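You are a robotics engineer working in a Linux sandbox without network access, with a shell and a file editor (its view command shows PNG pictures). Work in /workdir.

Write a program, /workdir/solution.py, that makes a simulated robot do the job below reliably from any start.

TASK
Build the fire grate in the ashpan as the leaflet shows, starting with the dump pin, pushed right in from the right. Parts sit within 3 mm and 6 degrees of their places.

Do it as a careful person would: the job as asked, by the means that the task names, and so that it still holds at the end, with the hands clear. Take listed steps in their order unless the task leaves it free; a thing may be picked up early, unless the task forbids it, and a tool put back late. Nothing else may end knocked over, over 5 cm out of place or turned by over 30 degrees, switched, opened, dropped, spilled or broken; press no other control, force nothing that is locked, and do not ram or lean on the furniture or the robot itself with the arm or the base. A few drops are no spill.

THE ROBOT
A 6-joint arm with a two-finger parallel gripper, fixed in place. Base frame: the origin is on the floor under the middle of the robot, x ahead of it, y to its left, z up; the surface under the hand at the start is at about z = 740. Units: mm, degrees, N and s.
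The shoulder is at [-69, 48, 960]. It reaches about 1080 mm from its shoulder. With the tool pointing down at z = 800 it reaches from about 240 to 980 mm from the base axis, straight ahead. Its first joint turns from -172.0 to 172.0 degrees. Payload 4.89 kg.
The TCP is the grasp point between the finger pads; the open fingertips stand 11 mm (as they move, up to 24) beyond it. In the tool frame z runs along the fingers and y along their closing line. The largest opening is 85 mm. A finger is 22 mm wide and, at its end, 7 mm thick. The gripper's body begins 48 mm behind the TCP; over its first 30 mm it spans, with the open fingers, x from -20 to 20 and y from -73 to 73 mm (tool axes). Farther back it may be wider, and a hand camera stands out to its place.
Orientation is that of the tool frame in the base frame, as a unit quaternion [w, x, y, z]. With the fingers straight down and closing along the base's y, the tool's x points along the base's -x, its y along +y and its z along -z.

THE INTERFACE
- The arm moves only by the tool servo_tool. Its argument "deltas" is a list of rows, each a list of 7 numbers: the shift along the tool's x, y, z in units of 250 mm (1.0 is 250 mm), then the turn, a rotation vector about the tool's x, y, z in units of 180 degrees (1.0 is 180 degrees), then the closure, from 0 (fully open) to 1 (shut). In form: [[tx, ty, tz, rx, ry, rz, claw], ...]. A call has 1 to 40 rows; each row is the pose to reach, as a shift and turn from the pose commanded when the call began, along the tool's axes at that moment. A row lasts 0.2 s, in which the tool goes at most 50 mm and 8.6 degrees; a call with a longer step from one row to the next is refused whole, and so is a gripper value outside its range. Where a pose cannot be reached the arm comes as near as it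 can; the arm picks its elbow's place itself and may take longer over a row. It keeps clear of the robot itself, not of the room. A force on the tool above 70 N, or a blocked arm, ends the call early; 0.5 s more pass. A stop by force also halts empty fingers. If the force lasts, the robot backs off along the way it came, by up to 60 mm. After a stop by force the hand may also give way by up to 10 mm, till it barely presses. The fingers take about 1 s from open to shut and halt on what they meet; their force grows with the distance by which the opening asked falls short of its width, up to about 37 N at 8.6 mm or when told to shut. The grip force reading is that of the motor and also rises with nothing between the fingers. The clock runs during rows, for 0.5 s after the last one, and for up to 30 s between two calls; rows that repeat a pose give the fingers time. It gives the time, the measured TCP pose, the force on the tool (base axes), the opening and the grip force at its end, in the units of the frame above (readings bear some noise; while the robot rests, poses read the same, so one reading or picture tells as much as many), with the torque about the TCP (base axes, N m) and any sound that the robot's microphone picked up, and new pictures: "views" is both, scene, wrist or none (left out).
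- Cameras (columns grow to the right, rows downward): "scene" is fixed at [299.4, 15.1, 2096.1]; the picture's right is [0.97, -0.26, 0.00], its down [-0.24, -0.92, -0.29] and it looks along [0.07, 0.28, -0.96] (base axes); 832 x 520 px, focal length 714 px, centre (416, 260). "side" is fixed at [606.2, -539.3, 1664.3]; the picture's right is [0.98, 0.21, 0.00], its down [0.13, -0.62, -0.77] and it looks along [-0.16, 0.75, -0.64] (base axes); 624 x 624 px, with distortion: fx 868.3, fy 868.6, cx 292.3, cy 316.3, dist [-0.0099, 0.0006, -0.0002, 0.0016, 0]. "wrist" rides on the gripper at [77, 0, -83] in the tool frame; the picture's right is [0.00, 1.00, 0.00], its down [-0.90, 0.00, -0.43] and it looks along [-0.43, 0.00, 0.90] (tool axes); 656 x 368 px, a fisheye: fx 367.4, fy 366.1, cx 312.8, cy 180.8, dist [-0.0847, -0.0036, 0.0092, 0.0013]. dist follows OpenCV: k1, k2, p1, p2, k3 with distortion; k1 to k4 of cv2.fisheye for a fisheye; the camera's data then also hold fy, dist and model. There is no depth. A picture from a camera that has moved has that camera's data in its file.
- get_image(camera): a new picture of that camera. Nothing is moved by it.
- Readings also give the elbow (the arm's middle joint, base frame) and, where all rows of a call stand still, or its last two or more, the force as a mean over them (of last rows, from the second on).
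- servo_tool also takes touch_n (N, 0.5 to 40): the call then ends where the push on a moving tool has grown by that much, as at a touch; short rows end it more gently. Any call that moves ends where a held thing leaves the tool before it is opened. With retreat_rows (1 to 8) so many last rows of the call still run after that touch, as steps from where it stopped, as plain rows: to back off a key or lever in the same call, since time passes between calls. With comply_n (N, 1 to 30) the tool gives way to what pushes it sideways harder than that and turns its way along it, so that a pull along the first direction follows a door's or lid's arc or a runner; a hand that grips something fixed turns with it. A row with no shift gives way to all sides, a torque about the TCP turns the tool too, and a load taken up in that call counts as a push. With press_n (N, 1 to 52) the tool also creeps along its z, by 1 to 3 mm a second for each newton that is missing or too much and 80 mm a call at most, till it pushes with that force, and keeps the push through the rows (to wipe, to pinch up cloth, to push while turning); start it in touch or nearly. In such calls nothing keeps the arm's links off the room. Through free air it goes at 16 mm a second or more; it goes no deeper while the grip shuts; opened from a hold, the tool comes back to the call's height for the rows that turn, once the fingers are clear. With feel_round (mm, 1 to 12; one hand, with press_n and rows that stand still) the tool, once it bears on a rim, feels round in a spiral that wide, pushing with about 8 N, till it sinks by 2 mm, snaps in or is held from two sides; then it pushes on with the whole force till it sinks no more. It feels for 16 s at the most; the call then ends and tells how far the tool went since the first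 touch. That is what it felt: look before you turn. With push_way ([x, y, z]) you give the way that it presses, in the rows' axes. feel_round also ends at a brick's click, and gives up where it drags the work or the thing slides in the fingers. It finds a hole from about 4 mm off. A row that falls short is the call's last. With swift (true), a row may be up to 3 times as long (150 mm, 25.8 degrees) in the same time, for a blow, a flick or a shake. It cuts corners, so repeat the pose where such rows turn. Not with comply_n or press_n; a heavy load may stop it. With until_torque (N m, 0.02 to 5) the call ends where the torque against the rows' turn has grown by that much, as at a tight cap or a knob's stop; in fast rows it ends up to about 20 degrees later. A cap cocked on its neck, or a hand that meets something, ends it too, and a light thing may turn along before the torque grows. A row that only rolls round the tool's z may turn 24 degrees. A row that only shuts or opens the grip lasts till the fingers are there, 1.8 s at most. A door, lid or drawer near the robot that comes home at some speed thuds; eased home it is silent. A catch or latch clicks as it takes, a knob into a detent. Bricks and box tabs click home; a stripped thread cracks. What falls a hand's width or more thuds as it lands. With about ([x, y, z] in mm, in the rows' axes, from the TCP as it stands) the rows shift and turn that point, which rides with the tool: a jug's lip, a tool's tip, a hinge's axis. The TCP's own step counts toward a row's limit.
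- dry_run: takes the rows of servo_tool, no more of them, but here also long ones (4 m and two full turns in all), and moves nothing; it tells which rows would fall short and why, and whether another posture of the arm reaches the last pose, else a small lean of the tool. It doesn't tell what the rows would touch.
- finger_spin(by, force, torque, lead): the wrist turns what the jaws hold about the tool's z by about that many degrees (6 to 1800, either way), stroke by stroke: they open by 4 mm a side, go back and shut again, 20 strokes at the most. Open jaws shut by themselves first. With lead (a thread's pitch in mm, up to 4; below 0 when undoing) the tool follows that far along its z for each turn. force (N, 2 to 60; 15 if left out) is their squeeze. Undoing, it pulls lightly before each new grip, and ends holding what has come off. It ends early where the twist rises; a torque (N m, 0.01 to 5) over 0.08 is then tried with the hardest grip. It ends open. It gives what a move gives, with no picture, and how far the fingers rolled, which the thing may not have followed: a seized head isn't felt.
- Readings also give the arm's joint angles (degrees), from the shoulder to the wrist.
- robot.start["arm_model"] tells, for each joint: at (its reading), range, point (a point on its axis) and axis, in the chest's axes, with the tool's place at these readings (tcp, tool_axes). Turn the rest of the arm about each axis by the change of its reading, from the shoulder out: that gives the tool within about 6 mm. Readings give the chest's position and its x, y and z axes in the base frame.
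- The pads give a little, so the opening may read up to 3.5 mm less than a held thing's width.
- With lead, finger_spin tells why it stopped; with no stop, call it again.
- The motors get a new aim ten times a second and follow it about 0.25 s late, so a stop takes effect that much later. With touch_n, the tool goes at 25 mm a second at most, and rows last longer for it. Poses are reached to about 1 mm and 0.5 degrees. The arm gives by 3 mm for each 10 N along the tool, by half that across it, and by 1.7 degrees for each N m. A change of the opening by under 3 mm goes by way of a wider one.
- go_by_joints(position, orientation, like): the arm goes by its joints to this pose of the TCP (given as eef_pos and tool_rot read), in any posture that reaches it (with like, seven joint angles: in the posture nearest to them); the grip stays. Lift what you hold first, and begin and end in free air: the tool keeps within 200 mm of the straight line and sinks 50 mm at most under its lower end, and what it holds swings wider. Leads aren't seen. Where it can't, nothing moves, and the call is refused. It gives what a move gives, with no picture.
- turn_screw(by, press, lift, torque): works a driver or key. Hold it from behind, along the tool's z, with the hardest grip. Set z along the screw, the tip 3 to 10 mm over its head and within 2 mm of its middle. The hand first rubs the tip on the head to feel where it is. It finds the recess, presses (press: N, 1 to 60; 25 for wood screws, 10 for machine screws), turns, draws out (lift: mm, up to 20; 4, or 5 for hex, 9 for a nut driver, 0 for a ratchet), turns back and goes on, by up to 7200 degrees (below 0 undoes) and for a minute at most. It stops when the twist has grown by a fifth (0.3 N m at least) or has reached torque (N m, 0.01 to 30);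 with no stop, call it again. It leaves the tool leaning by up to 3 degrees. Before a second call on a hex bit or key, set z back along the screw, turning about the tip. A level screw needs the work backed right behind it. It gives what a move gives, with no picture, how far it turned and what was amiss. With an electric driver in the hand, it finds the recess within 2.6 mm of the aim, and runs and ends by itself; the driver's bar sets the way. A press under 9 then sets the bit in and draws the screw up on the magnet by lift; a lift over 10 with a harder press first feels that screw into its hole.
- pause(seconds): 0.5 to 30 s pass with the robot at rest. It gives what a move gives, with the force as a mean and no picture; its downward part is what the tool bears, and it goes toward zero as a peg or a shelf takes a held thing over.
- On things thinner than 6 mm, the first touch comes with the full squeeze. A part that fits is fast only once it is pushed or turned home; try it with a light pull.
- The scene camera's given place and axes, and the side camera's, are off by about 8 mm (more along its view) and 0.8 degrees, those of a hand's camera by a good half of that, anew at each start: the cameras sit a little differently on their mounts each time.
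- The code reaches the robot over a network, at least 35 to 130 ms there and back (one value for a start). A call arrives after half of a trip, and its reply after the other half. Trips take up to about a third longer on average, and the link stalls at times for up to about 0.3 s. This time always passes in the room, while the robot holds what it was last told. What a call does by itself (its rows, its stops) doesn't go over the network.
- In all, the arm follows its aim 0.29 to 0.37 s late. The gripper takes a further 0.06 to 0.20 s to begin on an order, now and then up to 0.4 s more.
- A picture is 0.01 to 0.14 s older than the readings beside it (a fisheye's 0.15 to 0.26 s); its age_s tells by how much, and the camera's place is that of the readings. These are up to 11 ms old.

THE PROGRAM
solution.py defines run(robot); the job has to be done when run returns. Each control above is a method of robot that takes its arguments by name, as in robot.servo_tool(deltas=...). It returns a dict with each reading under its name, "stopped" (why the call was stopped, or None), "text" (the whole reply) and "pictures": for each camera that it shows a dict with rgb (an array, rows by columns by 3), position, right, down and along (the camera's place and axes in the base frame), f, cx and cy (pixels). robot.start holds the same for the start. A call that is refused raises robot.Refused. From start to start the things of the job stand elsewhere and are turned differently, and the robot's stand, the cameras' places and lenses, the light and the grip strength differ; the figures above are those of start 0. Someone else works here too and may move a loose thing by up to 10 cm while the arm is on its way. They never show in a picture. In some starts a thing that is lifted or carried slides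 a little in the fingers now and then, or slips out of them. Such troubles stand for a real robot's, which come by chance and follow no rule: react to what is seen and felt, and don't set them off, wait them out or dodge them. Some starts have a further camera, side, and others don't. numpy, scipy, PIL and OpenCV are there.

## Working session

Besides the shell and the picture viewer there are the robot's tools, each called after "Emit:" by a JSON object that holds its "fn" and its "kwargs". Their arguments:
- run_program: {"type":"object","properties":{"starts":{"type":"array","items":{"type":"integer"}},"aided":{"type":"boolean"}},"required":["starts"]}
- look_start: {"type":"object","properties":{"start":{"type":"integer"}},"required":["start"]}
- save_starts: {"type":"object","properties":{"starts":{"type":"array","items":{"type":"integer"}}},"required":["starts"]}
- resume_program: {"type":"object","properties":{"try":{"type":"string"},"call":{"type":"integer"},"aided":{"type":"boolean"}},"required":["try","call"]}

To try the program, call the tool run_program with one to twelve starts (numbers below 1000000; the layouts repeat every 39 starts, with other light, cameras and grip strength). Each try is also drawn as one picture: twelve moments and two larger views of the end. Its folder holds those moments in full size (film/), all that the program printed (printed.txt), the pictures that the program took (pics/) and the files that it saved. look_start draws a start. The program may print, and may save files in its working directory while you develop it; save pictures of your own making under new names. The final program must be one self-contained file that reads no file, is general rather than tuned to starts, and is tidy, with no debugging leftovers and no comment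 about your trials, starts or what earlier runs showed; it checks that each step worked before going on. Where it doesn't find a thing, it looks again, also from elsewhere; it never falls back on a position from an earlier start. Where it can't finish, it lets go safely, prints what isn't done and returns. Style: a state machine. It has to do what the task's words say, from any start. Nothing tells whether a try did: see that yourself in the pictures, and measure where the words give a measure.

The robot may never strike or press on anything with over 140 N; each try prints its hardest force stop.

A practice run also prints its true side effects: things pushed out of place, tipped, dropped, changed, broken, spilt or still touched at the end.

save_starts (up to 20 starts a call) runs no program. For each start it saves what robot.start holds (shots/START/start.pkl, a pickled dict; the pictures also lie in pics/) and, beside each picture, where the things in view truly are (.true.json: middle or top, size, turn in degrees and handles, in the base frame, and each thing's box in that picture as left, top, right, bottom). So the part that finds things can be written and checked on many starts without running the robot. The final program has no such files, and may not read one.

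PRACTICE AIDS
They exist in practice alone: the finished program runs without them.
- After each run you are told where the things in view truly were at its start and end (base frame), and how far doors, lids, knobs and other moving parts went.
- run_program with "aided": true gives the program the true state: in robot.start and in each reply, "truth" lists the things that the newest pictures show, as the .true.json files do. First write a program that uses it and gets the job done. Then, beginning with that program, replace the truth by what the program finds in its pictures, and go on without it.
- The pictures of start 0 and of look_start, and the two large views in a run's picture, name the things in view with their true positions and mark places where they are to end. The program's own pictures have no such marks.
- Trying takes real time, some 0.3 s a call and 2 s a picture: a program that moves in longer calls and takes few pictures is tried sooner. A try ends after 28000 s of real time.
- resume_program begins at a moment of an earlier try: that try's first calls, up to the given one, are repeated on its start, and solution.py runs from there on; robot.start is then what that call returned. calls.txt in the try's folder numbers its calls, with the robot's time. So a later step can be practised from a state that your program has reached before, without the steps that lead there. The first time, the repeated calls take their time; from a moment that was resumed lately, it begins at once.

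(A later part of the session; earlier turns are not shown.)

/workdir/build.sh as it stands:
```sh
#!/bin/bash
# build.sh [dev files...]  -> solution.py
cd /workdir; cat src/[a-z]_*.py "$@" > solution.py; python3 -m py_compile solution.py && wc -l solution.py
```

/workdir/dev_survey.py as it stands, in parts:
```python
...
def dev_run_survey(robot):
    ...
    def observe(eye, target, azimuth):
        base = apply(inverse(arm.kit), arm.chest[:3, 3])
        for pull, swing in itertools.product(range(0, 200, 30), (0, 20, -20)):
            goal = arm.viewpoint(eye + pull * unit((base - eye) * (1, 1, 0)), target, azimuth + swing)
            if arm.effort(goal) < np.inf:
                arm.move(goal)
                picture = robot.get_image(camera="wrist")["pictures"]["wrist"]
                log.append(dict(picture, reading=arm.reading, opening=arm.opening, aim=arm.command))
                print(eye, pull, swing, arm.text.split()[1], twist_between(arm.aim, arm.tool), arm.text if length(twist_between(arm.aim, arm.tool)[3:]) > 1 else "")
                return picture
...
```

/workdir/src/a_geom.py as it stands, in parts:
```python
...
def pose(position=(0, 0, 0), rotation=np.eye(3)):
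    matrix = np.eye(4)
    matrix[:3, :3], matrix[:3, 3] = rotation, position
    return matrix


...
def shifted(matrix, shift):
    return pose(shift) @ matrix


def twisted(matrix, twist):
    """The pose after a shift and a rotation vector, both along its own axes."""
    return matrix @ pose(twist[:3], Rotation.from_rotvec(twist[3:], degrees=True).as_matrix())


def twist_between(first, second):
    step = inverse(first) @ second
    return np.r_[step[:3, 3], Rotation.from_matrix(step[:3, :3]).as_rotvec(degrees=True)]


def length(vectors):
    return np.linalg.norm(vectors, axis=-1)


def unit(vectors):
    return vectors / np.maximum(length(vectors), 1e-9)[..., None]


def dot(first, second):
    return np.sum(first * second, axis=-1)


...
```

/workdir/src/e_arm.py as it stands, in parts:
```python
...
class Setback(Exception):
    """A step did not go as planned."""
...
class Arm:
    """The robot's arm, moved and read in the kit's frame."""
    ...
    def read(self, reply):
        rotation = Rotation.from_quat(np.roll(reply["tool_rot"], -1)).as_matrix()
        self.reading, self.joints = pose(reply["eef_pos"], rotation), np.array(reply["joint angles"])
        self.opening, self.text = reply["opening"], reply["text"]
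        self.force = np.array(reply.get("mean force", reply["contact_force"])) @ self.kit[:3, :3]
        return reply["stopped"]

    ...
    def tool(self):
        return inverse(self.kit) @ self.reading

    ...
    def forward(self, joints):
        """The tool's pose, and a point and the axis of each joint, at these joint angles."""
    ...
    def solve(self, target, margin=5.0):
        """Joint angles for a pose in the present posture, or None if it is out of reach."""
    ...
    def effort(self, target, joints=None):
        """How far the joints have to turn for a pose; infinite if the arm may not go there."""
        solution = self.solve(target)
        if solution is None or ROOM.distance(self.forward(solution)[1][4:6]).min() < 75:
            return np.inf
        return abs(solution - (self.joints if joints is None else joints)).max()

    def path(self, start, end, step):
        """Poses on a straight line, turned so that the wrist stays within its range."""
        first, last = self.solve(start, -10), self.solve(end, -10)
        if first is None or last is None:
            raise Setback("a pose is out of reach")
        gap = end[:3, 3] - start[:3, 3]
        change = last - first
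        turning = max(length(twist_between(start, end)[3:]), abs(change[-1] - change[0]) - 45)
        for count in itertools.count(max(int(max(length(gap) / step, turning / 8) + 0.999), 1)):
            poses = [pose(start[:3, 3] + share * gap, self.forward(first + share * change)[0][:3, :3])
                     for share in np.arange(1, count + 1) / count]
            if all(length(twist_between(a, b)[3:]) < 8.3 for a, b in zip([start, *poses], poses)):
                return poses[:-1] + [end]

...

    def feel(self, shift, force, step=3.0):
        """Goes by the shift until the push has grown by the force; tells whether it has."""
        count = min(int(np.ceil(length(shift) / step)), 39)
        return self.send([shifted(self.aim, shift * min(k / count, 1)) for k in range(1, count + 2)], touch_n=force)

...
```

```bash
cd /workdir
python3 - <<'EOF'
s=open('src/e_arm.py').read()
a=s.index("    def path(self"); b=s.index("    def feel(")
s=s[:a]+'''    def path(self, targets, step):
        """Poses on straight lines by way of the targets, turned so that the wrist stays in range."""
        poses = []
        for start, end in zip([self.aim, *targets], targets):
            first, last = self.solve(start, -10), self.solve(end, -10)
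            if first is None or last is None:
                raise Setback("a pose is out of reach")
            gap, change = end[:3, 3] - start[:3, 3], last - first
            turning = max(length(twist_between(start, end)[3:]), abs(change[-1] - change[0]) - 45)
            for count in itertools.count(int(max(length(gap) / step, turning / 8)) + 1):
                line = [pose(start[:3, 3] + share * gap, self.forward(first + share * change)[0][:3, :3])
                        for share in np.arange(1, count) / count] + [end]
                if all(length(twist_between(a, b)[3:]) < 8.3 for a, b in zip([start, *line], line)):
                    break
            poses += line
        return poses

    def rows(self, poses):
        return [[*(twist_between(self.aim, target) / (250, 250, 250, 180, 180, 180)).tolist(), self.closure]
                for target in poses]

    def reaches(self, *targets):
        """Whether the arm can go by way of the poses."""
        if any(self.effort(target) == np.inf for target in targets):
            return False
        poses = self.path(targets, 200)
        return "every row is in reach" in self.robot.dry_run(deltas=self.rows(poses[::-3][:40][::-1]))["text"]

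    def send(self, poses, **options):
        """Runs the poses as the rows of one call; tells whether something stopped it."""
        start, end = self.aim, poses[-1]
        stopped = self.read(self.robot.servo_tool(deltas=self.rows(poses), views="none", **options))
        if "out of reach" in self.text and length(twist_between(end, self.tool)) > 5:
            self.command = self.reading
            raise Setback("the arm fell short")
        if stopped and options:
            along = unit(end[:3, 3] - start[:3, 3])
            end = shifted(start, along * dot(along, self.tool[:3, 3] - start[:3, 3]))
        self.command = self.reading if stopped and not options else self.kit @ end
        return bool(stopped)

    def move(self, *targets, step=45.0):
        """Goes through free air by way of the poses; what is left over corrects the next move."""
        poses = self.path(targets, step) + [targets[-1]]
        while poses:
            count = next((k for k, target in enumerate(poses[:40])
                          if length(twist_between(self.aim, target)[3:]) > 170), 40)
            if self.send(poses[:count]):
                raise Setback("the hand met something on its way")
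            poses = poses[count:]
        self.command = twisted(self.command, 0.5 * twist_between(self.command, self.reading))

    def route(self, target, height):
        """The way up until the TCP is at the height, across, and down to the target."""
        low = [end for end in (self.aim, target) if end[2, 3] < height - 1]
        return [shifted(end, Z * (height - end[2, 3])) for end in low] + [target]

    def settle(self, target):
        """Goes to a pose nearby, as exactly as the servo's own steps allow."""
        for _ in range(5):
            gap = twist_between(target, self.tool)
            if length(gap[:2]) < 0.65 and abs(gap[2]) < 0.8 and abs(gap[3:]).max() < 0.36:
                return
            self.move(target, step=15)

'''+s[b:]
open('src/e_arm.py','w').write(s)
s=open('dev_survey.py').read()
s=s.replace("if arm.effort(goal) < np.inf:","if arm.reaches(goal):")
open('dev_survey.py','w').write(s)
EOF
./build.sh dev_survey.py
```

```text
770 solution.py
```

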